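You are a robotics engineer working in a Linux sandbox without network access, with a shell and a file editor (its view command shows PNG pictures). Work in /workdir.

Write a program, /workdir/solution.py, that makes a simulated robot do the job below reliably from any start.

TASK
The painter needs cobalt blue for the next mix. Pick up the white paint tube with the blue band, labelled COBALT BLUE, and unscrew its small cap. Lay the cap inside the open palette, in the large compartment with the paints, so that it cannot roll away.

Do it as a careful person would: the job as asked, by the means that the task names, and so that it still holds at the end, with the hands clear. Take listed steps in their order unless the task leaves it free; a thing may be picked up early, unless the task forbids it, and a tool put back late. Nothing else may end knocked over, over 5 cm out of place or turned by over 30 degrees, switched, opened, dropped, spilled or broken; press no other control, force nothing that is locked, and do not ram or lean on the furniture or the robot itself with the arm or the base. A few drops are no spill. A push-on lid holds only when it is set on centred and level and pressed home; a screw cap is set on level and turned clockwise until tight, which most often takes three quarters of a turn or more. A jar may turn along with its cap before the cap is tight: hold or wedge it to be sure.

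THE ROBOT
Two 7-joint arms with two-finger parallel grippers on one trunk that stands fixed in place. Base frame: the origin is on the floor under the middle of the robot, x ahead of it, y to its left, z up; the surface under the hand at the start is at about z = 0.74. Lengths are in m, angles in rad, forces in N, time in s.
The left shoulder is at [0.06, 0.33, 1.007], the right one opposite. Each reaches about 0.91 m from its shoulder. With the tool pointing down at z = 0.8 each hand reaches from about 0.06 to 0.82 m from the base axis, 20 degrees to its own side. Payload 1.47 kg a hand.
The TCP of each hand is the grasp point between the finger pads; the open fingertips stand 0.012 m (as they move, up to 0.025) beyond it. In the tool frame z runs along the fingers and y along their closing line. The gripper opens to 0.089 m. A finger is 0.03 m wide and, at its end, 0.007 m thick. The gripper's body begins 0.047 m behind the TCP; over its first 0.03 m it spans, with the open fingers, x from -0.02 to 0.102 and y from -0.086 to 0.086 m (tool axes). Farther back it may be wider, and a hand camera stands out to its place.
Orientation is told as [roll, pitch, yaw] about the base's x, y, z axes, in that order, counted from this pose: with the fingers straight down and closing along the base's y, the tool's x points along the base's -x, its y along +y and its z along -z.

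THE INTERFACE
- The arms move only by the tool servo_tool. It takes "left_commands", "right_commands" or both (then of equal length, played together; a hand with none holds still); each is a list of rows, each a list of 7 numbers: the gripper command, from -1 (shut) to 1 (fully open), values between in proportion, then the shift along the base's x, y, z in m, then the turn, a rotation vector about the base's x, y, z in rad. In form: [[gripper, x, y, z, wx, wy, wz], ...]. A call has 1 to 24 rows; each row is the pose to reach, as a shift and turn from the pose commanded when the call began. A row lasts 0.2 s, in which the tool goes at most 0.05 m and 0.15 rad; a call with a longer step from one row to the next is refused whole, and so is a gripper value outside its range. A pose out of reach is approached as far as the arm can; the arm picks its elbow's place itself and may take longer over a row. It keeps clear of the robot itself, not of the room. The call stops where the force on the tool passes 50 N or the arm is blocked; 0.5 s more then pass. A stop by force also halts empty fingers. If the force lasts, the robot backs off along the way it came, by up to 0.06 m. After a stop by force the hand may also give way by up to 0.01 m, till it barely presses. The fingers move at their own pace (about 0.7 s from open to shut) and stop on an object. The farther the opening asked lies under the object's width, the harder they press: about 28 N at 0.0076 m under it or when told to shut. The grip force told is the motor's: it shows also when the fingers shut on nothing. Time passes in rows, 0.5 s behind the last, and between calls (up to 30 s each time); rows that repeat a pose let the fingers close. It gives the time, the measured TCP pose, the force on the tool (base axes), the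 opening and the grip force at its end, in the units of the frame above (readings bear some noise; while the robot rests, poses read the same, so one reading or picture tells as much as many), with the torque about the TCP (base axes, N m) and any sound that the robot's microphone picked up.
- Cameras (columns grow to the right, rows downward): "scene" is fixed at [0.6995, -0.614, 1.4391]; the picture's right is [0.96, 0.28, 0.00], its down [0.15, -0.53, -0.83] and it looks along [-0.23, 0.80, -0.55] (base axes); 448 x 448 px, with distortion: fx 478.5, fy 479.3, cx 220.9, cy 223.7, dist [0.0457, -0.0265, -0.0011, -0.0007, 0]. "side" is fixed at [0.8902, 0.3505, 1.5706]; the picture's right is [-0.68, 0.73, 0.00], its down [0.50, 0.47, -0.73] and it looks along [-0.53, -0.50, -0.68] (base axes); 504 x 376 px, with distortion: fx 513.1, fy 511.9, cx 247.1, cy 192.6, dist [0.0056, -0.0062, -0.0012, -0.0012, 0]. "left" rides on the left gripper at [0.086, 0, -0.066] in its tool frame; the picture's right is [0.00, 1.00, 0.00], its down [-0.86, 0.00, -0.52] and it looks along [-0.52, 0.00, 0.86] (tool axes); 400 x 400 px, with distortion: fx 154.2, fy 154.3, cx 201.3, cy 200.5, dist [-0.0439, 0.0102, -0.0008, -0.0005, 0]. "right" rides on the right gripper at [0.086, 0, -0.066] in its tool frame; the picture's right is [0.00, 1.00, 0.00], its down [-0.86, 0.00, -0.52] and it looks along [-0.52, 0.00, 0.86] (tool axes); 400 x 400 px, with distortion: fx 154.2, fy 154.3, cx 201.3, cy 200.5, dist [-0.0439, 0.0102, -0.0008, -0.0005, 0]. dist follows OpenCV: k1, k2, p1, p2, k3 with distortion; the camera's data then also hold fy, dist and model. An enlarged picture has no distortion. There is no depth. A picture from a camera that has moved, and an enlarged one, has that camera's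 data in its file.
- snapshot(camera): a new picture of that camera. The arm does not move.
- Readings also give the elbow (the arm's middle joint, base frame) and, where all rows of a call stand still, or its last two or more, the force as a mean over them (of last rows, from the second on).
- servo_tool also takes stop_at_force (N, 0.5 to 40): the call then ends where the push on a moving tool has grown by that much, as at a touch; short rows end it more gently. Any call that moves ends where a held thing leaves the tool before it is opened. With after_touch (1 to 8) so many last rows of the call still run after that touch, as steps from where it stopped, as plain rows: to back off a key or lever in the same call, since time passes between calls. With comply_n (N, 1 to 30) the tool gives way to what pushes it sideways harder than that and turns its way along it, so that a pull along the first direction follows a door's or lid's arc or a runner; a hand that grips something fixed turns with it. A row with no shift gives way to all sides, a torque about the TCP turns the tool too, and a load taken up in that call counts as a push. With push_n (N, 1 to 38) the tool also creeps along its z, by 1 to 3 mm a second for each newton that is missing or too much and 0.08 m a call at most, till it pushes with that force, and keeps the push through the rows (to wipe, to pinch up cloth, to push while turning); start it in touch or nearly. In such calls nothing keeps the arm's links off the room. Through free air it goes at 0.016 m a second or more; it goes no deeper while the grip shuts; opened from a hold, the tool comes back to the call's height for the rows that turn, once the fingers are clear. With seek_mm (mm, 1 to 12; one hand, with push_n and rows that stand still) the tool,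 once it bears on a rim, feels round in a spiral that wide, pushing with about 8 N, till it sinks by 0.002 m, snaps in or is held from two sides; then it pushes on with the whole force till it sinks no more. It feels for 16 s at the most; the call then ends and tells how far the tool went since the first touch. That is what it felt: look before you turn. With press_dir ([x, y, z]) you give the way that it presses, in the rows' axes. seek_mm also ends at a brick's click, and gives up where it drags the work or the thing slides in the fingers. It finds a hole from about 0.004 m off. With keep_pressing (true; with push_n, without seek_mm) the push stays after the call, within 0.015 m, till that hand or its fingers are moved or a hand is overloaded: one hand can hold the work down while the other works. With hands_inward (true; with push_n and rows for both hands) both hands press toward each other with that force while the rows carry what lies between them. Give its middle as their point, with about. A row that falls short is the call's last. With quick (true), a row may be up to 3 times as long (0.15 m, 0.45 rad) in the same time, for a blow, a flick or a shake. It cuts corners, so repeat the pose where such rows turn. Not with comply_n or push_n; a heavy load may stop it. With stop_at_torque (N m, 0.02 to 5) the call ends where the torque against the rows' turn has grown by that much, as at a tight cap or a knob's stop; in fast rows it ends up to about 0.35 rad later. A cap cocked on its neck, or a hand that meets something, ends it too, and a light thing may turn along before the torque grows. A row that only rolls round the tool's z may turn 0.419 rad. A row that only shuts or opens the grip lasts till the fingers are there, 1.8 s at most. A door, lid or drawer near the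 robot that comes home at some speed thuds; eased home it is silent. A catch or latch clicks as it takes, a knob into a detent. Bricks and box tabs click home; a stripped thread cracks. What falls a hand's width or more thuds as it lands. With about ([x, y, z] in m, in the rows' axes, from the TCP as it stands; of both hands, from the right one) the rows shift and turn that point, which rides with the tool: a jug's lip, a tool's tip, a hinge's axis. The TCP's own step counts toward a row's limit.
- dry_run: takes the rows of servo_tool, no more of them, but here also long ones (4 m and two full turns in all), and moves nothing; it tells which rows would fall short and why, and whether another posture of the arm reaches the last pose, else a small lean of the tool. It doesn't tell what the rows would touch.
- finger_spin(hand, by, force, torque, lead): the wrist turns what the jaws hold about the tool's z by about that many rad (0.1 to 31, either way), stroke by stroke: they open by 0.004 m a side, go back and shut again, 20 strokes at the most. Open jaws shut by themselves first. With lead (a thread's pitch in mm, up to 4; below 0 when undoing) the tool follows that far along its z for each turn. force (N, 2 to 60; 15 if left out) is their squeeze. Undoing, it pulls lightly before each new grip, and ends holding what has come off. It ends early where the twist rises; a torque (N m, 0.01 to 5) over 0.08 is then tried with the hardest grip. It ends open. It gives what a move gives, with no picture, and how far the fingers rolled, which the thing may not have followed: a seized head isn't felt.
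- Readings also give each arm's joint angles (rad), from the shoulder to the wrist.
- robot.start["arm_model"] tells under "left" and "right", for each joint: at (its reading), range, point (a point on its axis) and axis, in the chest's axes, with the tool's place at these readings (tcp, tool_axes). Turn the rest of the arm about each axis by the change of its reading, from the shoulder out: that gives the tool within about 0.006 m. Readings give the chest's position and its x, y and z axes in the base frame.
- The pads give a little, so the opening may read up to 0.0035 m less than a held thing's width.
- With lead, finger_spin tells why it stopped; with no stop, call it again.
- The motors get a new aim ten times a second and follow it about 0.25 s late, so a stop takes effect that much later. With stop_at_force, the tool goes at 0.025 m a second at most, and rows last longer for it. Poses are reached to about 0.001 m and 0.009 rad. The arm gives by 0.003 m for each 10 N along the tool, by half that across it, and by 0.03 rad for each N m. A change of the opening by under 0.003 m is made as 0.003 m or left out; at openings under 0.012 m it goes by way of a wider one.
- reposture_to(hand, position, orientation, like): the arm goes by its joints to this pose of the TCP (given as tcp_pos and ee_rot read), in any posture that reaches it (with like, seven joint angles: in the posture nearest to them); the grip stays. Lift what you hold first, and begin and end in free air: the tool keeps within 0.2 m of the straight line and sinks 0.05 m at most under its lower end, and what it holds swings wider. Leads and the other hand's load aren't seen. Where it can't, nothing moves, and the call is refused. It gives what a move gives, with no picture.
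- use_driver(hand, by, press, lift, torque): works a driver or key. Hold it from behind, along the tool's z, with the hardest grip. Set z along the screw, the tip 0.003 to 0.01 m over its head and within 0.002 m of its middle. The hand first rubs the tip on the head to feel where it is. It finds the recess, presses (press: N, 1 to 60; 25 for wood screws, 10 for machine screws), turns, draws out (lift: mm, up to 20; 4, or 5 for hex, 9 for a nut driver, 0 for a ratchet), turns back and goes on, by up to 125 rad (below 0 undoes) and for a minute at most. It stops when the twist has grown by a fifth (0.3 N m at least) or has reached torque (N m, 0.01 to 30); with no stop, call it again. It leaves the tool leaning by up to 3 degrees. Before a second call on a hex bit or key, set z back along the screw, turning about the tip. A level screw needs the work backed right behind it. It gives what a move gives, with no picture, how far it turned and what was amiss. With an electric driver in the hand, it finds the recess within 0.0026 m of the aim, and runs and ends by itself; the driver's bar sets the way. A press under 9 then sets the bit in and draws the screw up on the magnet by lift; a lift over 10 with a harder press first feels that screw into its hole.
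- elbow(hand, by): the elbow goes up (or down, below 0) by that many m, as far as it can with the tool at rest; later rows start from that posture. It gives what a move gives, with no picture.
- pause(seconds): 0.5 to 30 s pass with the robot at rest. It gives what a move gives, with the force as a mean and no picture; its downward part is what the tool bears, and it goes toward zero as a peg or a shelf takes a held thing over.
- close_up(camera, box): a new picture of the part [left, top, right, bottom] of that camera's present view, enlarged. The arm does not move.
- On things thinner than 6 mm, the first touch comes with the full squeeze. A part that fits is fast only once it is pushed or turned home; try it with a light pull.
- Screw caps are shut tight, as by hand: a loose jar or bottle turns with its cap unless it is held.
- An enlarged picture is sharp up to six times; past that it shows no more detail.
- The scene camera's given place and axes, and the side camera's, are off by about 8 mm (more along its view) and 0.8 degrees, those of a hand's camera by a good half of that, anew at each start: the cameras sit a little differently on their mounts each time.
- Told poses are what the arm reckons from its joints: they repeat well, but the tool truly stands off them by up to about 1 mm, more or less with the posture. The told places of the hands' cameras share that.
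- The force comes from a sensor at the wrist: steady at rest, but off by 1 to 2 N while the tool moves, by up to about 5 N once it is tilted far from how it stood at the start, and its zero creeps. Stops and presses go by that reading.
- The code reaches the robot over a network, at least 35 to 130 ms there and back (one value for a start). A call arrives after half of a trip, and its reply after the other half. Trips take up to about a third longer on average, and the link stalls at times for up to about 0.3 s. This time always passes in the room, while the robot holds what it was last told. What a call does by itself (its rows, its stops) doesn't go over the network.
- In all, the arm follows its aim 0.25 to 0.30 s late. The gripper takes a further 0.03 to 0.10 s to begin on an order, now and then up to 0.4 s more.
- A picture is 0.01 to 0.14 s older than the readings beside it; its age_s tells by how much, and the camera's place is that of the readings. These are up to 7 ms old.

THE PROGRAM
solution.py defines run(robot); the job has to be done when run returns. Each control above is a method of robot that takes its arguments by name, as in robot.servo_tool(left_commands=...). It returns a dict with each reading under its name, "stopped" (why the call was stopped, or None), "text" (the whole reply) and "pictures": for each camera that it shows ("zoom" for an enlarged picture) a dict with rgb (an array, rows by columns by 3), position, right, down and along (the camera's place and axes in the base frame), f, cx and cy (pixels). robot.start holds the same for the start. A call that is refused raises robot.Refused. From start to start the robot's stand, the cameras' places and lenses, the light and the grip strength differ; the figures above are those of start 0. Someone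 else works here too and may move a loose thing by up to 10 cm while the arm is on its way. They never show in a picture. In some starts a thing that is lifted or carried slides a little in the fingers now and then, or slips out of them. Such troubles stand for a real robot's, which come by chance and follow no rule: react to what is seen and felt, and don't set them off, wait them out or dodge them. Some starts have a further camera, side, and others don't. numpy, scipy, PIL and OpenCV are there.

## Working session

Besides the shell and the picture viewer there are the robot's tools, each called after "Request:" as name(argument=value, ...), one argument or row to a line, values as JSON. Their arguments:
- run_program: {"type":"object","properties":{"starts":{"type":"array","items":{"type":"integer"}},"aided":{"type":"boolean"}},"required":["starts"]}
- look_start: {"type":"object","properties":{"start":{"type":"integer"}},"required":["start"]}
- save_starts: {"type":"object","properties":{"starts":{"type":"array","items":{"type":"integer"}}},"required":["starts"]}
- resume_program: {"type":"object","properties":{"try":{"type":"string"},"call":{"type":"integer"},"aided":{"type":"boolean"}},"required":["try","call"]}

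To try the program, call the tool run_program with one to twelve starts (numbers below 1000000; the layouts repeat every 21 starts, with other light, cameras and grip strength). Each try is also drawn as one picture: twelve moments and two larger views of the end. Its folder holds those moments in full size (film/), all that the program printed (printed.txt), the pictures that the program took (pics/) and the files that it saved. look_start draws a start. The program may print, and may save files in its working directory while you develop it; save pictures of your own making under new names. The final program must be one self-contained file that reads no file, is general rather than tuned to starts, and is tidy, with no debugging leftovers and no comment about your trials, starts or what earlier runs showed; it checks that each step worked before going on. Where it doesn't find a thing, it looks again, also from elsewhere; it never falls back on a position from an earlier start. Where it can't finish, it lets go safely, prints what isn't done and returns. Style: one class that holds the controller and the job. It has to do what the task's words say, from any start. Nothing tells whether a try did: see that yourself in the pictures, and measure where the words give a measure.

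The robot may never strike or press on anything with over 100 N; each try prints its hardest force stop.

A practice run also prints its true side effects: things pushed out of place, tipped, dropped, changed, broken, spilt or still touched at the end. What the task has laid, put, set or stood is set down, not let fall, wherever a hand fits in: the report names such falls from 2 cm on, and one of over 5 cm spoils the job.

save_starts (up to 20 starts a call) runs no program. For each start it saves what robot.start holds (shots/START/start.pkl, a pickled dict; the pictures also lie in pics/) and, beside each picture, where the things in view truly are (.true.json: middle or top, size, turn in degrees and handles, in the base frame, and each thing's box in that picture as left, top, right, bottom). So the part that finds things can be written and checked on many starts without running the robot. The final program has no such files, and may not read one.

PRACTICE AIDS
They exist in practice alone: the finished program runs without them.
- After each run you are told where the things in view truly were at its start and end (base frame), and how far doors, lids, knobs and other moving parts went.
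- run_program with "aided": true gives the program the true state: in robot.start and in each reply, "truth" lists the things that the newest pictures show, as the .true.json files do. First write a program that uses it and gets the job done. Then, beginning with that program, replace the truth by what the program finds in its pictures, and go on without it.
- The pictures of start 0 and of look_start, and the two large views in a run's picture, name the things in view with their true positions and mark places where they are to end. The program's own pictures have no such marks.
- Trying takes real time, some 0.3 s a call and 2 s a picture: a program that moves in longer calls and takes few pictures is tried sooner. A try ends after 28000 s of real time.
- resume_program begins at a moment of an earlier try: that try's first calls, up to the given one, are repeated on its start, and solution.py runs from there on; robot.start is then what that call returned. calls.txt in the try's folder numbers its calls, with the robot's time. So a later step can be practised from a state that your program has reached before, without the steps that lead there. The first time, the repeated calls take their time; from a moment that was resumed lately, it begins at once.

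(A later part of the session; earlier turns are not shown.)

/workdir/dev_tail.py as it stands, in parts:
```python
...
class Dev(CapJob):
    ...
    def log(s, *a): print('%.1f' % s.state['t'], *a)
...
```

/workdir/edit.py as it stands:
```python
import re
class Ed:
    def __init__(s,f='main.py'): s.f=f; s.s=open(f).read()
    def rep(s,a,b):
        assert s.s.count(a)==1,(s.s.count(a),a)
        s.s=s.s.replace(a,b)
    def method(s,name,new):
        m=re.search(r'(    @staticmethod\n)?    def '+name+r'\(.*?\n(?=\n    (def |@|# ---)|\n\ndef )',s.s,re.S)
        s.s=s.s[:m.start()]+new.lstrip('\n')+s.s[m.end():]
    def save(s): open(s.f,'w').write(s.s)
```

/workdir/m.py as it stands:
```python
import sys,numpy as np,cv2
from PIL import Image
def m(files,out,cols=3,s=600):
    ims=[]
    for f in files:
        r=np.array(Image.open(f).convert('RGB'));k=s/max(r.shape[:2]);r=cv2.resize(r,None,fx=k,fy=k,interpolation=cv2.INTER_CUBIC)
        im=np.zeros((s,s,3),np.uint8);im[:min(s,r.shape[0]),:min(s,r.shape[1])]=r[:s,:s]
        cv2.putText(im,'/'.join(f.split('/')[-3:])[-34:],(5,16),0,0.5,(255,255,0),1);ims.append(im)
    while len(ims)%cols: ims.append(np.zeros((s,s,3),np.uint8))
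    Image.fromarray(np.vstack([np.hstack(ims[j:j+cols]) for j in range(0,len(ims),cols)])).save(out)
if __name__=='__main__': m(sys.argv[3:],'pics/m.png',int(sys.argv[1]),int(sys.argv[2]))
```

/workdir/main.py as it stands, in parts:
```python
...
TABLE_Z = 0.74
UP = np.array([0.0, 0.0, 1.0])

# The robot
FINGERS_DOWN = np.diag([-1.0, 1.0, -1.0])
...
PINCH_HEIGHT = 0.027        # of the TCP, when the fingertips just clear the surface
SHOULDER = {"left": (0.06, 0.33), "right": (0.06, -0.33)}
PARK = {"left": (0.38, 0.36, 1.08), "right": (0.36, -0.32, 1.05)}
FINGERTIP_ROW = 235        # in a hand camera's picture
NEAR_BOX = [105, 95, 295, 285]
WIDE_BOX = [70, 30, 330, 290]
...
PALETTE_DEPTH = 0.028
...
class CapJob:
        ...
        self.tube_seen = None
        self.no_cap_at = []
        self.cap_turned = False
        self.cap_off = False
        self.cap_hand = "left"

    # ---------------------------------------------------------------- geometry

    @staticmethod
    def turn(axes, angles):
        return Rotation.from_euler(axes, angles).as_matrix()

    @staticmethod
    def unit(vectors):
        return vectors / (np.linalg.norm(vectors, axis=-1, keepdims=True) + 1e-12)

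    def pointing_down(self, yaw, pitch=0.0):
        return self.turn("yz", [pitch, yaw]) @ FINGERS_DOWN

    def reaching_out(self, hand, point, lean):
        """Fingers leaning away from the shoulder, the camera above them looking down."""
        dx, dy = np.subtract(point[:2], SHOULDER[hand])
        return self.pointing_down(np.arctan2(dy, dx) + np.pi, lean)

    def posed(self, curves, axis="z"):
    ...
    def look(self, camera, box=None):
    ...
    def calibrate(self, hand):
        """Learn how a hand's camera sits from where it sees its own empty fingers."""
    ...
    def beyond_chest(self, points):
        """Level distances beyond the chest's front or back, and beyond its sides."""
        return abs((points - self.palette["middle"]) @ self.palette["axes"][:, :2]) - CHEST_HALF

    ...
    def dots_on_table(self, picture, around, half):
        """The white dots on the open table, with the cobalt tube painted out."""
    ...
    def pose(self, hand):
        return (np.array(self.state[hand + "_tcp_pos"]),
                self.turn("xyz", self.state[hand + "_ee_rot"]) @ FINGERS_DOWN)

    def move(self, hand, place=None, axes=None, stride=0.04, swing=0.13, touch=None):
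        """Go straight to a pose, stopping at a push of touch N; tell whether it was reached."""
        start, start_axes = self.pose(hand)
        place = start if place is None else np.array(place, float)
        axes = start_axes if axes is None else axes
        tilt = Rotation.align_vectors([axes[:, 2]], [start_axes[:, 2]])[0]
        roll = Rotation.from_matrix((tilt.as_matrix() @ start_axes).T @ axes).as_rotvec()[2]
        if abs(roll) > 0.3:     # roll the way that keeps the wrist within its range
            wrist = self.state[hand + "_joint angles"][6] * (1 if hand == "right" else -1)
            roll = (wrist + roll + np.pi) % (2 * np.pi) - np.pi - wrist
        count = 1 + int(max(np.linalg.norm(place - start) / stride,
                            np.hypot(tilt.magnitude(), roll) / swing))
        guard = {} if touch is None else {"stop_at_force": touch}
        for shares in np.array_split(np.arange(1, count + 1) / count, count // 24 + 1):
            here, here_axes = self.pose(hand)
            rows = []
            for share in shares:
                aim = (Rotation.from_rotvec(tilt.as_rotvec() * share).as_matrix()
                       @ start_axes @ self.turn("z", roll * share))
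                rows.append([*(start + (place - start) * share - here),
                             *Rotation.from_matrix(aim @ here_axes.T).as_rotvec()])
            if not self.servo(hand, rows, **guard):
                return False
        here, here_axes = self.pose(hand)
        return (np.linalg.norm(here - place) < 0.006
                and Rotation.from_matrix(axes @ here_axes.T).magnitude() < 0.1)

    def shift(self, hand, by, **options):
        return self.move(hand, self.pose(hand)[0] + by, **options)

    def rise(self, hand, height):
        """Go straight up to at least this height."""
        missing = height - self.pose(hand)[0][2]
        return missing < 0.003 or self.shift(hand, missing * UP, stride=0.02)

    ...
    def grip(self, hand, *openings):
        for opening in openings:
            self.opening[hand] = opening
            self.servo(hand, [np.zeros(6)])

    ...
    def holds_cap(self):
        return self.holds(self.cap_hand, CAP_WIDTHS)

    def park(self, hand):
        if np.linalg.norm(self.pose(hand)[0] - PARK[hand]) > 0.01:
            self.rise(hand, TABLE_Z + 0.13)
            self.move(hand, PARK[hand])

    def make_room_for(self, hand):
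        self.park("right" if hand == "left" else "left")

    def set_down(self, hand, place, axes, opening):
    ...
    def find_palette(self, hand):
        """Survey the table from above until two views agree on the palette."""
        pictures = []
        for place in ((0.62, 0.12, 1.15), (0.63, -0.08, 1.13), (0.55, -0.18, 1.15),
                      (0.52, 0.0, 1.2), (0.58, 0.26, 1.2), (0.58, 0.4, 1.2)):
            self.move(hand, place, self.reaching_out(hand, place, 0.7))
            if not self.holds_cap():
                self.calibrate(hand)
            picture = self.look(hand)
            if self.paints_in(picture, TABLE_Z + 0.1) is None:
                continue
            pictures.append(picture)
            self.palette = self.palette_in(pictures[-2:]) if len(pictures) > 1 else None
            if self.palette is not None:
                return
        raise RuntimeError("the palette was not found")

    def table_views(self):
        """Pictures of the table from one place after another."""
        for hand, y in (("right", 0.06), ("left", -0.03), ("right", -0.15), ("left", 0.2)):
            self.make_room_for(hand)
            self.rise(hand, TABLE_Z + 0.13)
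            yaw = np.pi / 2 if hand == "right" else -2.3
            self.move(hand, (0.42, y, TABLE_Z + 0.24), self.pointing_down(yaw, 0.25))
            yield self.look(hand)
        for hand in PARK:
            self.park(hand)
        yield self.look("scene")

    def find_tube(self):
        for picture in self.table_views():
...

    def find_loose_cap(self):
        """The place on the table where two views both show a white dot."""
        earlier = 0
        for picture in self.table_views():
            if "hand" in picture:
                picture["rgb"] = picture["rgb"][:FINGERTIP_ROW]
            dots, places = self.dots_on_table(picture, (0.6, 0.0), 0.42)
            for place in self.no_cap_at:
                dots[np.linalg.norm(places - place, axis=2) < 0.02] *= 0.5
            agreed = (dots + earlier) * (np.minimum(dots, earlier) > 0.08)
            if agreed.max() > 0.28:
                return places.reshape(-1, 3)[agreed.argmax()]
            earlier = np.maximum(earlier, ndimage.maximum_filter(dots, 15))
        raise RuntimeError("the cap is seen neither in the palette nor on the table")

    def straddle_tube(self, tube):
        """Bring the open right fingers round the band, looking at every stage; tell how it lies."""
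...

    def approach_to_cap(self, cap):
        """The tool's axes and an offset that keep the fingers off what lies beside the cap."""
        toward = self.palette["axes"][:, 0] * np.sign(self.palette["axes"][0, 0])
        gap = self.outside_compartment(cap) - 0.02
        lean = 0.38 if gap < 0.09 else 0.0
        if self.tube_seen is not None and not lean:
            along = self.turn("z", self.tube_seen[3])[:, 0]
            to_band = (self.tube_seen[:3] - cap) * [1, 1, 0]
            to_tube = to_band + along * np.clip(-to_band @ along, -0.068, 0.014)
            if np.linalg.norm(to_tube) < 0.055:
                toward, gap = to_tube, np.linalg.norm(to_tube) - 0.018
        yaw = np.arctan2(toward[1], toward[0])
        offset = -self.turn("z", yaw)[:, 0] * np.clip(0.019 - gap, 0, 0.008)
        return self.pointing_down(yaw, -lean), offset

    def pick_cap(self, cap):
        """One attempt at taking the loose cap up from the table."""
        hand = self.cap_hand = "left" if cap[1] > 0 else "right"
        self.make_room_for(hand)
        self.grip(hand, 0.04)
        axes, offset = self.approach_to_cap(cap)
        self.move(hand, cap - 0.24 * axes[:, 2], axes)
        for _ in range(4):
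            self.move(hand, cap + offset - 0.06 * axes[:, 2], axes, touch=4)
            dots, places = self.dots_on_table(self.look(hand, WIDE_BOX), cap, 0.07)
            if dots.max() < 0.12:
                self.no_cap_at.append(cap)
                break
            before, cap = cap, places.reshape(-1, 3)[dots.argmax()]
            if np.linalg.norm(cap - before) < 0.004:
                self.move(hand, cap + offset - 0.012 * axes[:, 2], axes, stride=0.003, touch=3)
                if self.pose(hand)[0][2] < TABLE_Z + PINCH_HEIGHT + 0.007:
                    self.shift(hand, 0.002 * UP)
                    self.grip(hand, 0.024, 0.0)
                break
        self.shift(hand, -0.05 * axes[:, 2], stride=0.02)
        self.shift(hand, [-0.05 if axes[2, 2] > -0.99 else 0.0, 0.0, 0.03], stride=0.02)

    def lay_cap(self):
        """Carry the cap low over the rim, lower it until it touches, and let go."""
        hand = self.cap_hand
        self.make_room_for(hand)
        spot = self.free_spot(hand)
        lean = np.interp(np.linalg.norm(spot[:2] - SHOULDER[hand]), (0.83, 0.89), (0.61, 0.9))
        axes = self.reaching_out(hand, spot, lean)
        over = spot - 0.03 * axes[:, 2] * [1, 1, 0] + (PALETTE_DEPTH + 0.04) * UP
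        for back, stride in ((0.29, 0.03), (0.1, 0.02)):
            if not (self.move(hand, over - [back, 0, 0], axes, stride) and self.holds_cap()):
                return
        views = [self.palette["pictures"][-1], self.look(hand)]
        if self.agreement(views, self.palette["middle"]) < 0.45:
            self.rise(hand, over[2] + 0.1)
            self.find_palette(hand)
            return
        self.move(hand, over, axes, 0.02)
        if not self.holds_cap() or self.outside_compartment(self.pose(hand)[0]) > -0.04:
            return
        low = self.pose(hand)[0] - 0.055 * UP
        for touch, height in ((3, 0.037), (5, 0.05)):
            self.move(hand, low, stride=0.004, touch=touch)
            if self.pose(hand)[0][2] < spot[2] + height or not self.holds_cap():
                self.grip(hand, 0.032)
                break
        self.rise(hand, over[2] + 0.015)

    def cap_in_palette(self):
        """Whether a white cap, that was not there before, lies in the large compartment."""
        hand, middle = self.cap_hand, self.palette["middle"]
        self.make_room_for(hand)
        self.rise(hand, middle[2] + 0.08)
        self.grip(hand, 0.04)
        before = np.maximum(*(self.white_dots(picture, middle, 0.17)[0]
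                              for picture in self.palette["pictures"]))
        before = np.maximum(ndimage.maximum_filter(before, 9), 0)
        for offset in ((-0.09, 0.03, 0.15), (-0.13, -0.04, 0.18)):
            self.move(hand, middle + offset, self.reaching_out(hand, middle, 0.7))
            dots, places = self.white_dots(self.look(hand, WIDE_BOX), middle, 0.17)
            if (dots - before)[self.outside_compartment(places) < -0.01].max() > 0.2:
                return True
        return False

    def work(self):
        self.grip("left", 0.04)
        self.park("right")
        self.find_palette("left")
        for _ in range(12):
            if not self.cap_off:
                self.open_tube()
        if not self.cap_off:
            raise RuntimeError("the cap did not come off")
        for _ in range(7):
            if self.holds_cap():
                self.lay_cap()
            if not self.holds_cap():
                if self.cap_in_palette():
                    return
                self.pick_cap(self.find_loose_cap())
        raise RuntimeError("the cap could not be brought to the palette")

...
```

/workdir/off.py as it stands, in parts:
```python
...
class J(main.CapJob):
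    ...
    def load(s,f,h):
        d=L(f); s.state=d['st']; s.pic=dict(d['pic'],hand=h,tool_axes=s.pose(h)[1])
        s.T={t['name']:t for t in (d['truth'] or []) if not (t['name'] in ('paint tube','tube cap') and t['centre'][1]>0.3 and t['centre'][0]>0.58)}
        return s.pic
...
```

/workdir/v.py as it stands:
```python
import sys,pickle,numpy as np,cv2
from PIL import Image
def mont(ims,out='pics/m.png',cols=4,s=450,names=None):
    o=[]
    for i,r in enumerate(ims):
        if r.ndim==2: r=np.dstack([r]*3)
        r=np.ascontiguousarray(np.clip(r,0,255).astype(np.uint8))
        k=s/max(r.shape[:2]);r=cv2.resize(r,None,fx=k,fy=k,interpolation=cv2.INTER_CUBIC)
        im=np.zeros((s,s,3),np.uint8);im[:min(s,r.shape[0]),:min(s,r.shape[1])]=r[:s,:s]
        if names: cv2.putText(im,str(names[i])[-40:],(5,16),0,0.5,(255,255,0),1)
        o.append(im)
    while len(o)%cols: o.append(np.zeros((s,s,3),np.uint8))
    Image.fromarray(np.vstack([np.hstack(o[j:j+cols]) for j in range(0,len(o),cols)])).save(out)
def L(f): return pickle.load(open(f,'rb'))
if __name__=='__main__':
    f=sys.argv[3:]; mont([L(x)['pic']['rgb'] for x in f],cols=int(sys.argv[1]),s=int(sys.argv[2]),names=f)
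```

```bash
cd /workdir; cat > e2.py <<'E'
from edit import Ed
e=Ed()
e.rep('''PARK = {"left": (0.38, 0.36, 1.08), "right": (0.36, -0.32, 1.05)}
FINGERTIP_ROW = 235        # in a hand camera's picture
''','''PARK = {"left": (0.39, 0.35, 1.08), "right": (0.39, -0.33, 1.06)}
ELBOW_UP = [0.0, -0.6, 0.0, 2.1, 0.0, 1.6, 0.0]
FINGERTIP_ROW = 235         # in a hand camera's picture
''')
e.method('reaching_out','''
    @staticmethod
    def bearing(hand, point):
        return np.arctan2(point[1] - SHOULDER[hand][1], point[0] - SHOULDER[hand][0])

    def reaching_out(self, hand, point, lean):
        """Fingers leaning away from the shoulder, the camera above them looking down."""
        return self.pointing_down(self.bearing(hand, point) + np.pi, lean)
''')
e.rep('''            roll = (wrist + roll + np.pi)''','''            wrist += self.bearing(hand, place) - self.bearing(hand, start)
            roll = (wrist + roll + np.pi)''')
e.rep('''    def shift(self, hand, by''','''    def travel(self, hand, place, axes, stride=0.04):
        """A long move above the things; an arm that cannot follow is given a better posture."""
        arrived = self.move(hand, place, axes, stride)
        if arrived or self.state["stopped"]:
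            return arrived
        self.rise(hand, PARK[hand][2])
        self.state = self.robot.reposture_to(hand=hand, position=list(PARK[hand]),
                                             orientation=[0.0, 0.0, np.pi], like=ELBOW_UP)
        return self.move(hand, place, axes, stride)

    def shift(self, hand, by''')
e.method('park','''
    def park(self, hand):
        """Withdraw a hand to its own side, fingers down."""
        place, axes = self.pose(hand)
        if np.linalg.norm(place - PARK[hand]) > 0.01:
            self.rise(hand, TABLE_Z + 0.13)
            self.travel(hand, PARK[hand], self.tilt(axes[:, 2], -UP).as_matrix() @ axes)
''')
e.rep('''        tilt = Rotation.align_vectors([axes[:, 2]], [start_axes[:, 2]])[0]
''','''        tilt = self.tilt(start_axes[:, 2], axes[:, 2])
''')
e.rep('''    @staticmethod
    def unit(''','''    @staticmethod
    def tilt(start, end):
        """The shortest rotation from one direction to another."""
        return Rotation.align_vectors([end], [start])[0]

    @staticmethod
    def unit(''')
e.rep('''            self.move(hand, place, self.reaching_out(hand, place, 0.7))''','''            self.travel(hand, place, self.reaching_out(hand, place, 0.7))''')
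e.method('table_views','''
    def table_views(self):
        """Pictures of the table from one place after another."""
        for hand, yaw, stops in (("right", np.pi / 2, (0.06, -0.14, -0.34)),
                                 ("left", -2.3, (-0.03, 0.16, 0.34))):
            self.make_room_for(hand)
            self.rise(hand, TABLE_Z + 0.13)
            for y in stops:
                self.travel(hand, (0.42, y, TABLE_Z + 0.24), self.pointing_down(yaw, 0.25))
                yield self.look(hand)
        self.park("left")
        yield self.look("scene")
''')
e.method('find_loose_cap','''
    def find_loose_cap(self):
        """The place on the table where one view shows a white dot clearly, or two faintly."""
        earlier = 0
        for picture in self.table_views():
            if "hand" in picture:
                picture["rgb"] = picture["rgb"][:FINGERTIP_ROW]
            dots, places = self.dots_on_table(picture, (0.6, 0.0), 0.62)
            dots *= (dots > 0.08) & (places[..., 0] > 0.25) & (places[..., 0] < 0.85)
            for place in self.no_cap_at:
                dots[np.linalg.norm(places - place, axis=2) < 0.02] *= 0.5
            if (dots + earlier).max() > 0.3:
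                return places.reshape(-1, 3)[(dots + earlier).argmax()]
            earlier = np.maximum(earlier, ndimage.maximum_filter(dots, 9))
        raise RuntimeError("the cap is seen neither in the palette nor on the table")
''')
e.method('approach_to_cap','''
    def beside_cap(self, cap):
        """The level way from the cap to what lies next to it, and the gap to that thing."""
        beyond = self.beyond_chest(cap)
        if beyond.max() < 0.09:
            wall = self.palette["axes"][:, beyond.argmax()]
            return wall * np.sign(wall @ (self.palette["middle"] - cap)), beyond.max()
        if self.tube_seen is not None:
            along = self.turn("z", self.tube_seen[3])[:, 0]
            to_band = (self.tube_seen[:3] - cap) * LEVEL
            to_tube = to_band + along * np.clip(-to_band @ along, -0.068, 0.014)
            if np.linalg.norm(to_tube) < 0.055:
                return self.unit(to_tube), np.linalg.norm(to_tube) - 0.018
        return self.unit(cap * LEVEL), np.inf

    def pinch_cap(self, cap, axes, away):
        """Lower the fingers to the table, giving way to what they meet before it, and shut them."""
        hand = self.cap_hand
        self.move(hand, cap - 0.012 * axes[:, 2], axes, stride=0.003, touch=3)
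        for _ in range(3):
            if self.pose(hand)[0][2] < TABLE_Z + PINCH_HEIGHT + 0.002:
                break
            self.shift(hand, 0.003 * away + 0.002 * UP)
            self.shift(hand, -0.04 * UP, stride=0.003, touch=3)
        if self.pose(hand)[0][2] < TABLE_Z + PINCH_HEIGHT + 0.007:
            self.shift(hand, 0.002 * UP)
            self.grip(hand, 0.024, 0.0)
''')
e.method('pick_cap','''
    def pick_cap(self, cap, lean):
        """One attempt at taking the loose cap up; near the chest the hand leans away from it."""
        hand = self.cap_hand = "left" if cap[1] > -0.05 else "right"
        self.make_room_for(hand)
        self.grip(hand, 0.04)
        toward, gap = self.beside_cap(cap)
        lean *= self.beyond_chest(cap).max() < 0.09
        axes = self.pointing_down(np.arctan2(toward[1], toward[0]), -lean)
        offset = -toward * np.clip(0.019 - gap, 0, 0.008)
        above = cap - 0.24 * axes[:, 2] / -axes[2, 2]
        self.travel(hand, above, axes)
        for _ in range(4):
            self.move(hand, cap + offset - 0.06 * axes[:, 2], axes, touch=4)
            dots, places = self.dots_on_table(self.look(hand, WIDE_BOX), cap, 0.07)
            if dots.max() < 0.15:
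                self.no_cap_at.append(cap)
                break
            before, cap = cap, places.reshape(-1, 3)[dots.argmax()]
            if np.linalg.norm(cap - before) < 0.004:
                self.pinch_cap(cap + offset, axes, -toward)
                break
        self.shift(hand, -0.03 * axes[:, 2], stride=0.01)
        for _ in range(2):      # a move ends early if the cap slips out
            if self.move(hand, above, stride=0.03):
                break
        return self.holds_cap()

    def fetch_cap(self):
        for lean in (0.32, 0.55, 0.32, 0.55, 0.42):
            if self.pick_cap(self.find_loose_cap(), lean):
                return
        raise RuntimeError("the cap could not be picked up from the table")
''')
e.rep('''UP = np.array([0.0, 0.0, 1.0])
''','''UP = np.array([0.0, 0.0, 1.0])
LEVEL = np.array([1.0, 1.0, 0.0])
''')
e.rep('''axes[:, 2] * [1, 1, 0] + (PALETTE_DEPTH + 0.04) * UP
        for back, stride in ((0.29, 0.03), (0.1, 0.02)):
            if not (self.move(hand, over - [back, 0, 0], axes, stride) and self.holds_cap()):
                return
''','''axes[:, 2] * LEVEL + (PALETTE_DEPTH + 0.04) * UP
        for back, stride in ((0.29, 0.03), (0.1, 0.02)):
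            if not (self.travel(hand, over - [back, 0, 0], axes, stride) and self.holds_cap()):
                return
''')
e.rep('''ndimage.maximum_filter(before, 9), 0)''','''ndimage.maximum_filter(before, 13), 0)''')
e.rep('''            self.move(hand, middle + offset,''','''            self.travel(hand, middle + offset,''')
e.rep('''< -0.01].max() > 0.2:''','''< -0.01].max() > 0.25:''')
e.rep('''                self.pick_cap(self.find_loose_cap())
        raise RuntimeError("the cap could not be brought''','''                self.fetch_cap()
        raise RuntimeError("the cap could not be brought''')
e.save()
E
python3 e2.py
cat > faults.py <<'E'
class Faulty(Dev):
    def setup(s, tubes, caps): s.tubes = list(tubes); s.caps = list(caps); return s
    def travel(s, h, *a, **k):
        r = super().travel(h, *a, **k); s.log('  travel', h, r, s.state[h + '_joint angles'], s.state[h + '_elbow']); return r
    def pick_tube(s):
        r = super().pick_tube()
        if r and s.tubes:
            x, y, z, yaw, roll = s.tubes.pop(0); s.log('## FAULT tube', x, y, z, yaw, roll)
            s.move('right', [0.44, 0, 0.85], s.pointing_down(np.pi / 2))
            s.move('right', [x, y, 0.85], s.pointing_down(np.radians(yaw)))
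            s.move('right', [x, y, z], s.pointing_down(np.radians(yaw)) @ s.turn('x', np.radians(roll)), touch=5)
            s.grip('right', 0.058); return False
        return r
    def lay_cap(s):
        if s.caps:
            x, y, z, lean, *yaw = s.caps.pop(0); h = s.cap_hand; s.log('## FAULT cap', x, y, z, lean); s.make_room_for(h)
            A = s.reaching_out(h, [x, y], np.radians(lean)) if lean > 0 else s.pointing_down(np.radians(yaw[0]) if yaw else 0.087, np.radians(lean))
            p = np.array([x, y, z]); up = p + A[:, 2] * max(0.98 - z, 0) / A[2, 2]
            s.travel(h, [min(up[0], 0.48), up[1], up[2]], A, 0.03); s.travel(h, up, A, 0.03)
            if z < 0.9: s.move(h, p - 0.04 * A[:, 2], A)
            s.move(h, p, A, 0.003, touch=3)
            s.grip(h, 0.035); s.move(h, up); return
        return super().lay_cap()
def run(robot):
    k = min(STARTS, key=lambda p: np.linalg.norm(np.subtract(p, robot.start['left_tcp_pos'][:2])))
    Faulty(robot).setup(*PLAN.get(STARTS[k], ([], []))).run(); print(' ' * 3000)
E
cat main.py dev_tail.py > solution.py; cat >> solution.py <<'E'
def run(robot):
    j=Dev(robot); j.opening.update(left=0.04,right=0.058); j.cap_off=True
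    j.rise('left',1.05); j.calibrate('right'); j.run(); print(' '*3000)
E
python3 - <<'E'
import json,glob
for s in range(17,32):
    t=json.load(open(f'/workdir/shots/{s}/pics/'+[f.split('/')[-1] for f in glob.glob(f'/workdir/shots/{s}/pics/*scene*.true.json')][0]))
    t=t if isinstance(t,list) else t.get('things',t)
    print(s,[ (x['name'],x.get('centre')) for x in t if x['name']=='paint tube'])
E
```

```text
17 [('paint tube', [0.43, 0.005, 0.748])]
18 [('paint tube', [0.43, 0.004, 0.748])]
19 [('paint tube', [0.43, 0.004, 0.748])]
20 [('paint tube', [0.43, 0.004, 0.748])]
21 [('paint tube', [0.48, 0.004, 0.748])]
22 [('paint tube', [0.43, 0.054, 0.748])]
23 [('paint tube', [0.43, 0.004, 0.748])]
24 [('paint tube', [0.48, 0.004, 0.748])]
25 [('paint tube', [0.43, 0.055, 0.748])]
26 [('paint tube', [0.43, 0.004, 0.748])]
27 [('paint tube', [0.48, 0.004, 0.748])]
28 [('paint tube', [0.43, 0.054, 0.748])]
29 [('paint tube', [0.43, 0.004, 0.748])]
30 [('paint tube', [0.48, 0.004, 0.748])]
31 [('paint tube', [0.43, 0.054, 0.748])]
```

Request:
resume_program(
  try="015_start102",
  call=55,
  aided=true,
)

```text
start 102: the program ran to its end; ended at 353 s after 103 calls; force stops 0; side effects: none; picture: runs/018_start102/film.png
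truly, at the start (base frame, m): paint tube middle [0.43, 0.005, 0.748], turned -180.0 degrees
truly, at the end (base frame, m): paint tube middle [0.429, 0.004, 0.748], turned 179.0 degrees; water mister middle [0.57, 0.54, 0.852], turned -90.0 degrees; rigger brush middle [0.762, -0.256, 0.914], turned 5.0 degrees; paint tube middle [0.636, 0.384, 0.748], turned 98.0 degrees; tube cap middle [0.649, -0.223, 0.749], turned 98.0 degrees; detail brush middle [0.77, -0.265, 0.901], turned 5.0 degrees; tube cap middle [0.69, 0.392, 0.756], turned 98.0 degrees
truly, parts that move: upper paint drawer slides from 0 (shut) to 155 (open) mm: 0 at the start, 0 to 0 on the way, 0 at the end; palette lid turns from 0 (shut) to 109 (open) degrees: 109 at the start, 109 to 109 on the way, 109 at the end; lower paint drawer slides from 0 (shut) to 155 (open) mm: 0 at the start, 0 to 0 on the way, 0 at the end; water mister trigger turns from 0 (shut) to 20 (open) degrees: -0 at the start, -0 to -0 on the way, -0 at the end; bucket handle turns from -36 (shut) to 100 (open) degrees: -36 at the start, -36 to -36 on the way, -36 at the end
```

```bash
cd /workdir; grep -v "  fit" runs/018_start102/printed.txt | cut -c1-250 | sed -n 14,90p; tail -5 runs/018_start102/printed.txt | cut -c1-200
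```

```text
159.0 LOOK 07_cap_in_palette_left {'paint tube': [0.429, 0.004, 0.748], 'tube cap': [0.648, -0.228, 0.749]}
159.0 == cap_in_palette False
163.4 move left True [0.3904, 0.3484, 1.08] j7 -0.529 F [-0.3, -0.1, -0.1] Tz -0.01 w 0.0399 0.1   
166.8 move right True [0.4201, 0.0601, 0.9802] j7 2.585 F [0.0, -0.2, 0.2] Tz 0.01 w 0.058 0.1   
166.8 LOOK 08_table_views_right {'paint tube': [0.429, 0.004, 0.748], 'tube cap': [0.648, -0.228, 0.749]}
166.8 == find_loose_cap [ 0.6471 -0.2257  0.748 ]
169.7 grip right [0.04] [0.4201, 0.0602, 0.9803] j7 2.585 F [-0.6, 0.0, 0.1] Tz 0.00 w 0.0399 0.0   
178.3 move right True [0.5673, -0.2333, 0.9872] j7 -3.016 F [0.3, 0.2, 0.2] Tz 0.01 w 0.0399 0.0   
186.5 move right True [0.6213, -0.2273, 0.8058] j7 -2.889 F [0.0, -0.7, 0.1] Tz 0.01 w 0.0399 0.0   cap [-7.1 -2.9 62.3] 116.0 90  
186.5 LOOK 09_pick_cap_right {'paint tube': [0.429, 0.004, 0.748], 'tube cap': [0.648, -0.228, 0.749]}
187.8 move right True [0.6272, -0.2276, 0.8045] j7 -2.866 F [-0.4, 0.0, -0.2] Tz 0.01 w 0.0399 0.1   cap [-2.3 -2.4 59.2] 116.0 90  
187.8 LOOK 10_pick_cap_right {'paint tube': [0.429, 0.004, 0.748], 'tube cap': [0.648, -0.228, 0.749]}
189.3 move right False [0.6277, -0.2285, 0.8014] j7 -2.864 F [-0.4, 0.1, -0.1] Tz 0.01 w 0.0399 0.1   cap [-2.9 -1.5 56.1] 116.0 90 stopped in row 3 (right hand): the force on the tool changed by as much as was asked; the commanded pose now lies on t
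190.1 move right True [0.6253, -0.2286, 0.804] j7 -2.864 F [0.4, -0.1, -0.1] Tz 0.02 w 0.0399 0.1   cap [-4.3 -1.5 59.3] 116.0 90  
191.2 move right False [0.6252, -0.2286, 0.8009] j7 -2.855 F [-0.3, 0.2, 0.1] Tz 0.02 w 0.0399 0.1   cap [-5.3 -1.5 56.4] 116.0 90 stopped in row 3 (right hand): the force on the tool changed by as much as was asked; the commanded pose now lies on th
192.0 move right True [0.6222, -0.2289, 0.8027] j7 -2.859 F [-0.2, 0.1, -0.1] Tz 0.01 w 0.0399 0.2   cap [-7.7 -1.5 59.1] 116.0 90  
193.2 move right False [0.6225, -0.229, 0.7996] j7 -2.852 F [0.1, -0.1, 0.5] Tz 0.00 w 0.0399 0.1   cap [-8.3 -1.4 56. ] 116.0 90 stopped in row 3 (right hand): the force on the tool changed by as much as was asked; the commanded pose now lies on the
193.9 move right True [0.619, -0.2297, 0.802] j7 -2.855 F [-0.2, 0.0, 0.1] Tz 0.01 w 0.0399 0.1   cap [-11.1  -1.1  59.4] 116.0 90  
195.2 move right False [0.6194, -0.2297, 0.7988] j7 -2.848 F [-0.3, 0.0, 0.3] Tz 0.01 w 0.0399 0.0   cap [-11.5  -1.   56.3] 116.0 90 stopped in row 3 (right hand): the force on the tool changed by as much as was asked; the commanded pose now lies on
196.4 move right True [0.609, -0.2301, 0.8269] j7 -2.871 F [0.0, 0.0, -0.4] Tz 0.01 w 0.0399 0.1   cap [-12.7  -1.6  86.2] 116.0 90  
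198.3 move right True [0.5685, -0.2324, 0.989] j7 -3.021 F [-0.3, 0.2, -0.1] Tz 0.02 w 0.0399 0.0   
198.3 == pick_cap False
206.9 move right True [0.4199, 0.0596, 0.9803] j7 2.592 F [-0.3, 0.1, 0.1] Tz 0.01 w 0.0399 0.0   
206.9 LOOK 11_table_views_right {'paint tube': [0.429, 0.004, 0.748], 'tube cap': [0.648, -0.228, 0.749]}
206.9 == find_loose_cap [ 0.6422 -0.2257  0.748 ]
208.8 grip right [0.04] [0.4197, 0.0597, 0.9801] j7 2.594 F [-0.3, -0.1, 0.3] Tz 0.01 w 0.0399 0.1   
217.4 move right True [0.4952, -0.2382, 0.988] j7 -2.695 F [0.2, 0.3, -0.4] Tz 0.01 w 0.0399 0.0   
226.7 move right True [0.6048, -0.2291, 0.7994] j7 -2.637 F [0.1, 0.4, -0.1] Tz 0.01 w 0.0399 0.1   cap [-10.6  -2.5  65.5] 116.0 90  
226.7 LOOK 12_pick_cap_right {'paint tube': [0.429, 0.004, 0.748], 'tube cap': [0.648, -0.228, 0.749]}
228.7 move right True [0.626, -0.2303, 0.7998] j7 -2.651 F [0.0, 0.4, -0.5] Tz 0.01 w 0.0399 0.1   cap [ 8.  -0.  54.8] 116.0 90  
228.7 LOOK 13_pick_cap_right {'paint tube': [0.429, 0.004, 0.748], 'tube cap': [0.648, -0.228, 0.749]}
230.1 move right True [0.6119, -0.234, 0.7993] j7 -2.635 F [-0.3, 0.4, 0.2] Tz -0.00 w 0.0399 0.1   cap [-4.8  3.1 61.9] 116.0 90  
230.1 LOOK 14_pick_cap_right {'paint tube': [0.429, 0.004, 0.748], 'tube cap': [0.648, -0.228, 0.749]}
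231.5 move right True [0.6226, -0.227, 0.7986] j7 -2.637 F [0.0, 0.0, 0.0] Tz 0.01 w 0.0399 0.1   cap [ 4.5 -3.3 55.5] 116.0 90  
231.5 LOOK 15_pick_cap_right {'paint tube': [0.429, 0.004, 0.748], 'tube cap': [0.648, -0.228, 0.749]}
232.8 move right True [0.606, -0.2282, 0.8245] j7 -2.634 F [0.3, 0.0, -0.2] Tz 0.01 w 0.0399 0.0   cap [ 3.8 -3.7 86.2] 116.0 90  
234.8 move right True [0.4955, -0.2396, 0.9874] j7 -2.827 F [0.3, 0.3, -0.1] Tz 0.02 w 0.0399 0.0   
234.8 == pick_cap False
243.4 move right True [0.4198, 0.0599, 0.9795] j7 2.662 F [0.0, 0.0, 0.1] Tz 0.01 w 0.0399 0.2   
243.4 LOOK 16_table_views_right {'paint tube': [0.429, 0.004, 0.748], 'tube cap': [0.648, -0.228, 0.749]}
243.4 == find_loose_cap [ 0.6446 -0.2257  0.748 ]
245.5 grip right [0.04] [0.4196, 0.0598, 0.9799] j7 2.66 F [-0.1, 0.0, 0.2] Tz 0.00 w 0.0399 0.0   
254.1 move right True [0.5654, -0.2325, 0.988] j7 -3.04 F [-0.1, 0.0, 0.0] Tz 0.02 w 0.0399 0.1   
262.3 move right True [0.618, -0.2284, 0.8048] j7 -2.676 F [0.0, -0.1, 0.2] Tz 0.01 w 0.0399 0.1   cap [-10.8  -2.5  62.4] 116.0 90  
262.3 LOOK 17_pick_cap_right {'paint tube': [0.429, 0.004, 0.748], 'tube cap': [0.648, -0.228, 0.749]}
263.6 move right True [0.6289, -0.2295, 0.8054] j7 -2.672 F [-0.2, 0.3, 0.0] Tz 0.01 w 0.0399 0.1   cap [-0.8  0.1 59.6] 116.0 90  
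263.6 LOOK 18_pick_cap_right {'paint tube': [0.429, 0.004, 0.748], 'tube cap': [0.648, -0.228, 0.749]}
265.2 move right False [0.6299, -0.2284, 0.8023] j7 -2.663 F [-0.1, 0.1, 0.2] Tz 0.01 w 0.0399 0.0   cap [-0.6 -1.  56.3] 116.0 90 stopped in row 3 (right hand): the force on the tool changed by as much as was asked; the commanded pose now lies on th
265.9 move right True [0.6271, -0.2293, 0.8043] j7 -2.667 F [0.0, 0.2, -0.2] Tz 0.02 w 0.0399 0.1   cap [-2.8 -0.2 59.1] 116.0 90  
267.1 move right False [0.6265, -0.2293, 0.801] j7 -2.66 F [0.1, 0.2, 0.2] Tz 0.01 w 0.0399 0.1   cap [-4.4 -0.4 56.1] 116.0 90 stopped in row 3 (right hand): the force on the tool changed by as much as was asked; the commanded pose now lies on the r
267.9 move right True [0.6238, -0.2291, 0.8033] j7 -2.662 F [0.0, 0.1, -0.1] Tz 0.01 w 0.0399 0.0   cap [-6.2 -0.7 59.1] 116.0 90  
269.1 move right False [0.624, -0.2291, 0.8004] j7 -2.655 F [-0.2, 0.1, 0.5] Tz 0.01 w 0.0399 0.1   cap [-6.8 -0.8 56.3] 116.0 90 stopped in row 3 (right hand): the force on the tool changed by as much as was asked; the commanded pose now lies on the
269.9 move right True [0.6209, -0.23, 0.8019] j7 -2.656 F [-0.2, 0.4, 0.0] Tz 0.02 w 0.0399 0.1   cap [-9.5 -0.1 58.7] 116.0 90  
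271.1 move right False [0.6207, -0.2301, 0.7992] j7 -2.651 F [0.1, 0.2, 0.0] Tz 0.01 w 0.0399 0.2   cap [-10.4   0.   56.2] 116.0 90 stopped in row 3 (right hand): the force on the tool changed by as much as was asked; the commanded pose now lies on 
272.4 move right True [0.6117, -0.2309, 0.828] j7 -2.704 F [0.2, 0.0, -0.3] Tz 0.02 w 0.0399 0.1   cap [-9.9 -0.  86.4] 116.0 90  
274.2 move right True [0.565, -0.233, 0.9875] j7 -3.044 F [0.1, 0.0, -0.2] Tz 0.01 w 0.0399 0.0   
274.2 == pick_cap False
283.0 move right True [0.4199, 0.0598, 0.9799] j7 2.674 F [-0.1, 0.5, 0.3] Tz 0.01 w 0.0399 0.2   
283.0 LOOK 19_table_views_right {'paint tube': [0.429, 0.004, 0.748], 'tube cap': [0.648, -0.228, 0.749]}
283.0 == find_loose_cap [ 0.6446 -0.2257  0.748 ]
284.8 grip right [0.04] [0.4201, 0.0598, 0.9797] j7 2.672 F [-0.1, 0.2, 0.1] Tz 0.00 w 0.0399 0.1   
293.4 move right True [0.4987, -0.2398, 0.9882] j7 -2.843 F [-0.2, 0.7, -0.1] Tz 0.02 w 0.0399 0.0   
302.7 move right True [0.6055, -0.2287, 0.799] j7 -2.461 F [0.1, 0.5, 0.0] Tz 0.00 w 0.0399 0.1   cap [-9.8 -3.4 64.8] 116.0 90  
302.7 LOOK 20_pick_cap_right {'paint tube': [0.429, 0.004, 0.748], 'tube cap': [0.648, -0.228, 0.749]}
304.4 move right True [0.6206, -0.2296, 0.7997] j7 -2.468 F [-0.4, -0.2, 0.3] Tz 0.00 w 0.0399 0.1   cap [ 3.1 -0.6 57.6] 116.0 90  
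304.4 LOOK 21_pick_cap_right {'paint tube': [0.429, 0.004, 0.748], 'tube cap': [0.648, -0.228, 0.749]}
305.9 move right True [0.6094, -0.2323, 0.7985] j7 -2.464 F [-0.1, -0.1, 0.1] Tz 0.00 w 0.0399 0.2   cap [-7.2  0.6 62.5] 116.0 90  
305.9 LOOK 22_pick_cap_right {'paint tube': [0.429, 0.004, 0.748], 'tube cap': [0.648, -0.228, 0.749]}
307.2 move right True [0.6213, -0.2306, 0.8002] j7 -2.47 F [-0.3, 0.0, 0.3] Tz 0.01 w 0.0399 0.1   cap [ 3.6  0.1 57.7] 116.0 90  
307.2 LOOK 23_pick_cap_right {'paint tube': [0.429, 0.004, 0.748], 'tube cap': [0.648, -0.228, 0.749]}
308.8 move right True [0.6054, -0.2314, 0.8248] j7 -2.48 F [-0.1, 0.0, -0.3] Tz 0.01 w 0.0399 0.0   cap [ 2.8 -0.6 87. ] 116.0 90  
310.9 move right True [0.4976, -0.2396, 0.9886] j7 -2.899 F [0.3, 0.3, 0.0] Tz 0.01 w 0.0399 0.2   
310.9 == pick_cap False
319.5 move right True [0.4198, 0.0599, 0.9797] j7 2.71 F [-0.2, 0.3, 0.0] Tz 0.01 w 0.0399 0.1   
319.5 LOOK 24_table_views_right {'paint tube': [0.429, 0.004, 0.748], 'tube cap': [0.648, -0.228, 0.749]}
319.5 == find_loose_cap [ 0.6446 -0.2232  0.748 ]
321.4 grip right [0.04] [0.42, 0.06, 0.9797] j7 2.707 F [-0.1, 0.3, 0.0] Tz 0.01 w 0.0399 0.0   
351.7 move right True [0.538, -0.2332, 0.9883] j7 -3.074 F [-0.1, 0.3, -0.1] Tz 0.01 w 0.0 20.2   
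351.7 == pick_cap False
Not done: laying the cap in the palette (the cap could not be picked up from the table).
353.3 move right True [0.3902, -0.3296, 1.0597] j7 -3.063 F [0.3, 0.4, 0.4] Tz 0.02 w 0.0 19.6   
                                                                                                                                                                                                        
```

```bash
cd /workdir; grep -v "  fit" runs/018_start102/printed.txt | sed -n 90,112p | cut -c1-330; ls runs/018_start102/film; python3 v.py 4 400 runs/018_start102/{10,12,13,14,25,26}_*.pkl; cp pics/m.png pics/m2.png; python3 m.py 4 448 runs/018_start102/film/*.png
```

```text
321.4 grip right [0.04] [0.42, 0.06, 0.9797] j7 2.707 F [-0.1, 0.3, 0.0] Tz 0.01 w 0.0399 0.0   
330.0 move right True [0.5378, -0.2331, 0.9882] j7 -3.061 F [-0.5, 0.4, 0.3] Tz 0.02 w 0.0399 0.1   
338.6 move right True [0.6129, -0.226, 0.8026] j7 -2.606 F [-0.2, -0.3, -0.1] Tz 0.02 w 0.0399 0.2   cap [-9.8 -5.3 63.1] 116.0 90  
338.6 LOOK 25_pick_cap_right {'paint tube': [0.429, 0.004, 0.748], 'tube cap': [0.648, -0.228, 0.749]}
339.9 move right True [0.623, -0.2289, 0.8026] j7 -2.628 F [-0.6, -0.1, 0.4] Tz 0.01 w 0.0399 0.0   cap [-0.9 -1.5 59.1] 116.0 90  
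339.9 LOOK 26_pick_cap_right {'paint tube': [0.429, 0.004, 0.748], 'tube cap': [0.648, -0.228, 0.749]}
341.9 move right False [0.6276, -0.2286, 0.7942] j7 -2.611 F [-0.5, 0.0, 0.1] Tz 0.01 w 0.0399 0.1   cap [-0.1 -1.4 49.6] 116.0 90 stopped in row 5 (right hand): the force on the tool changed by as much as was asked; the commanded pose now lies on the row's line, as far along as the tool got 
342.7 move right True [0.6245, -0.2282, 0.7963] j7 -2.611 F [-0.3, 0.3, 0.4] Tz 0.01 w 0.0399 0.1   cap [-2.  -2.  52.7] 116.0 90  
345.6 move right False [0.6245, -0.2278, 0.7686] j7 -2.555 F [0.6, 0.3, 0.2] Tz 0.01 w 0.0399 0.2   cap [-13.3  -2.4  27.4] 116.0 90 stopped in row 12 (right hand): the force on the tool changed by as much as was asked; the commanded pose now lies on the row's line, as far along as the tool got 
346.4 move right True [0.6241, -0.2282, 0.7707] j7 -2.557 F [-0.2, 0.0, 0.1] Tz 0.02 w 0.0399 0.0   cap [-12.9  -2.   29.5] 116.0 90  
348.4 grip right [0.024 0.   ] [0.6255, -0.2277, 0.7757] j7 -2.555 F [-1.4, -0.3, 6.4] Tz 0.01 w 0.0 19.7   cap [-10.3   0.5  34.1] 103.0 90  
349.5 move right False [0.6143, -0.2286, 0.7912] j7 -2.578 F [-0.4, 0.2, 0.7] Tz 0.01 w 0.0 20.1   cap [-14.7   2.4  52.9] 98.0 90 stopped in row 4 (right hand): the held thing left the tool; the commanded pose is now the measured one 
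351.7 move right True [0.538, -0.2332, 0.9883] j7 -3.074 F [-0.1, 0.3, -0.1] Tz 0.01 w 0.0 20.2   
351.7 == pick_cap False
Not done: laying the cap in the palette (the cap could not be picked up from the table).
353.3 move right True [0.3902, -0.3296, 1.0597] j7 -3.063 F [0.3, 0.4, 0.4] Tz 0.02 w 0.0 19.6   
                                                                                                                                                                                                                                                                                                                                          
00_0s.png
01_23s.png
02_37s.png
03_56s.png
04_115s.png
05_137s.png
06_155s.png
07_188s.png
08_227s.png
09_268s.png
10_303s.png
11_353s.png
```

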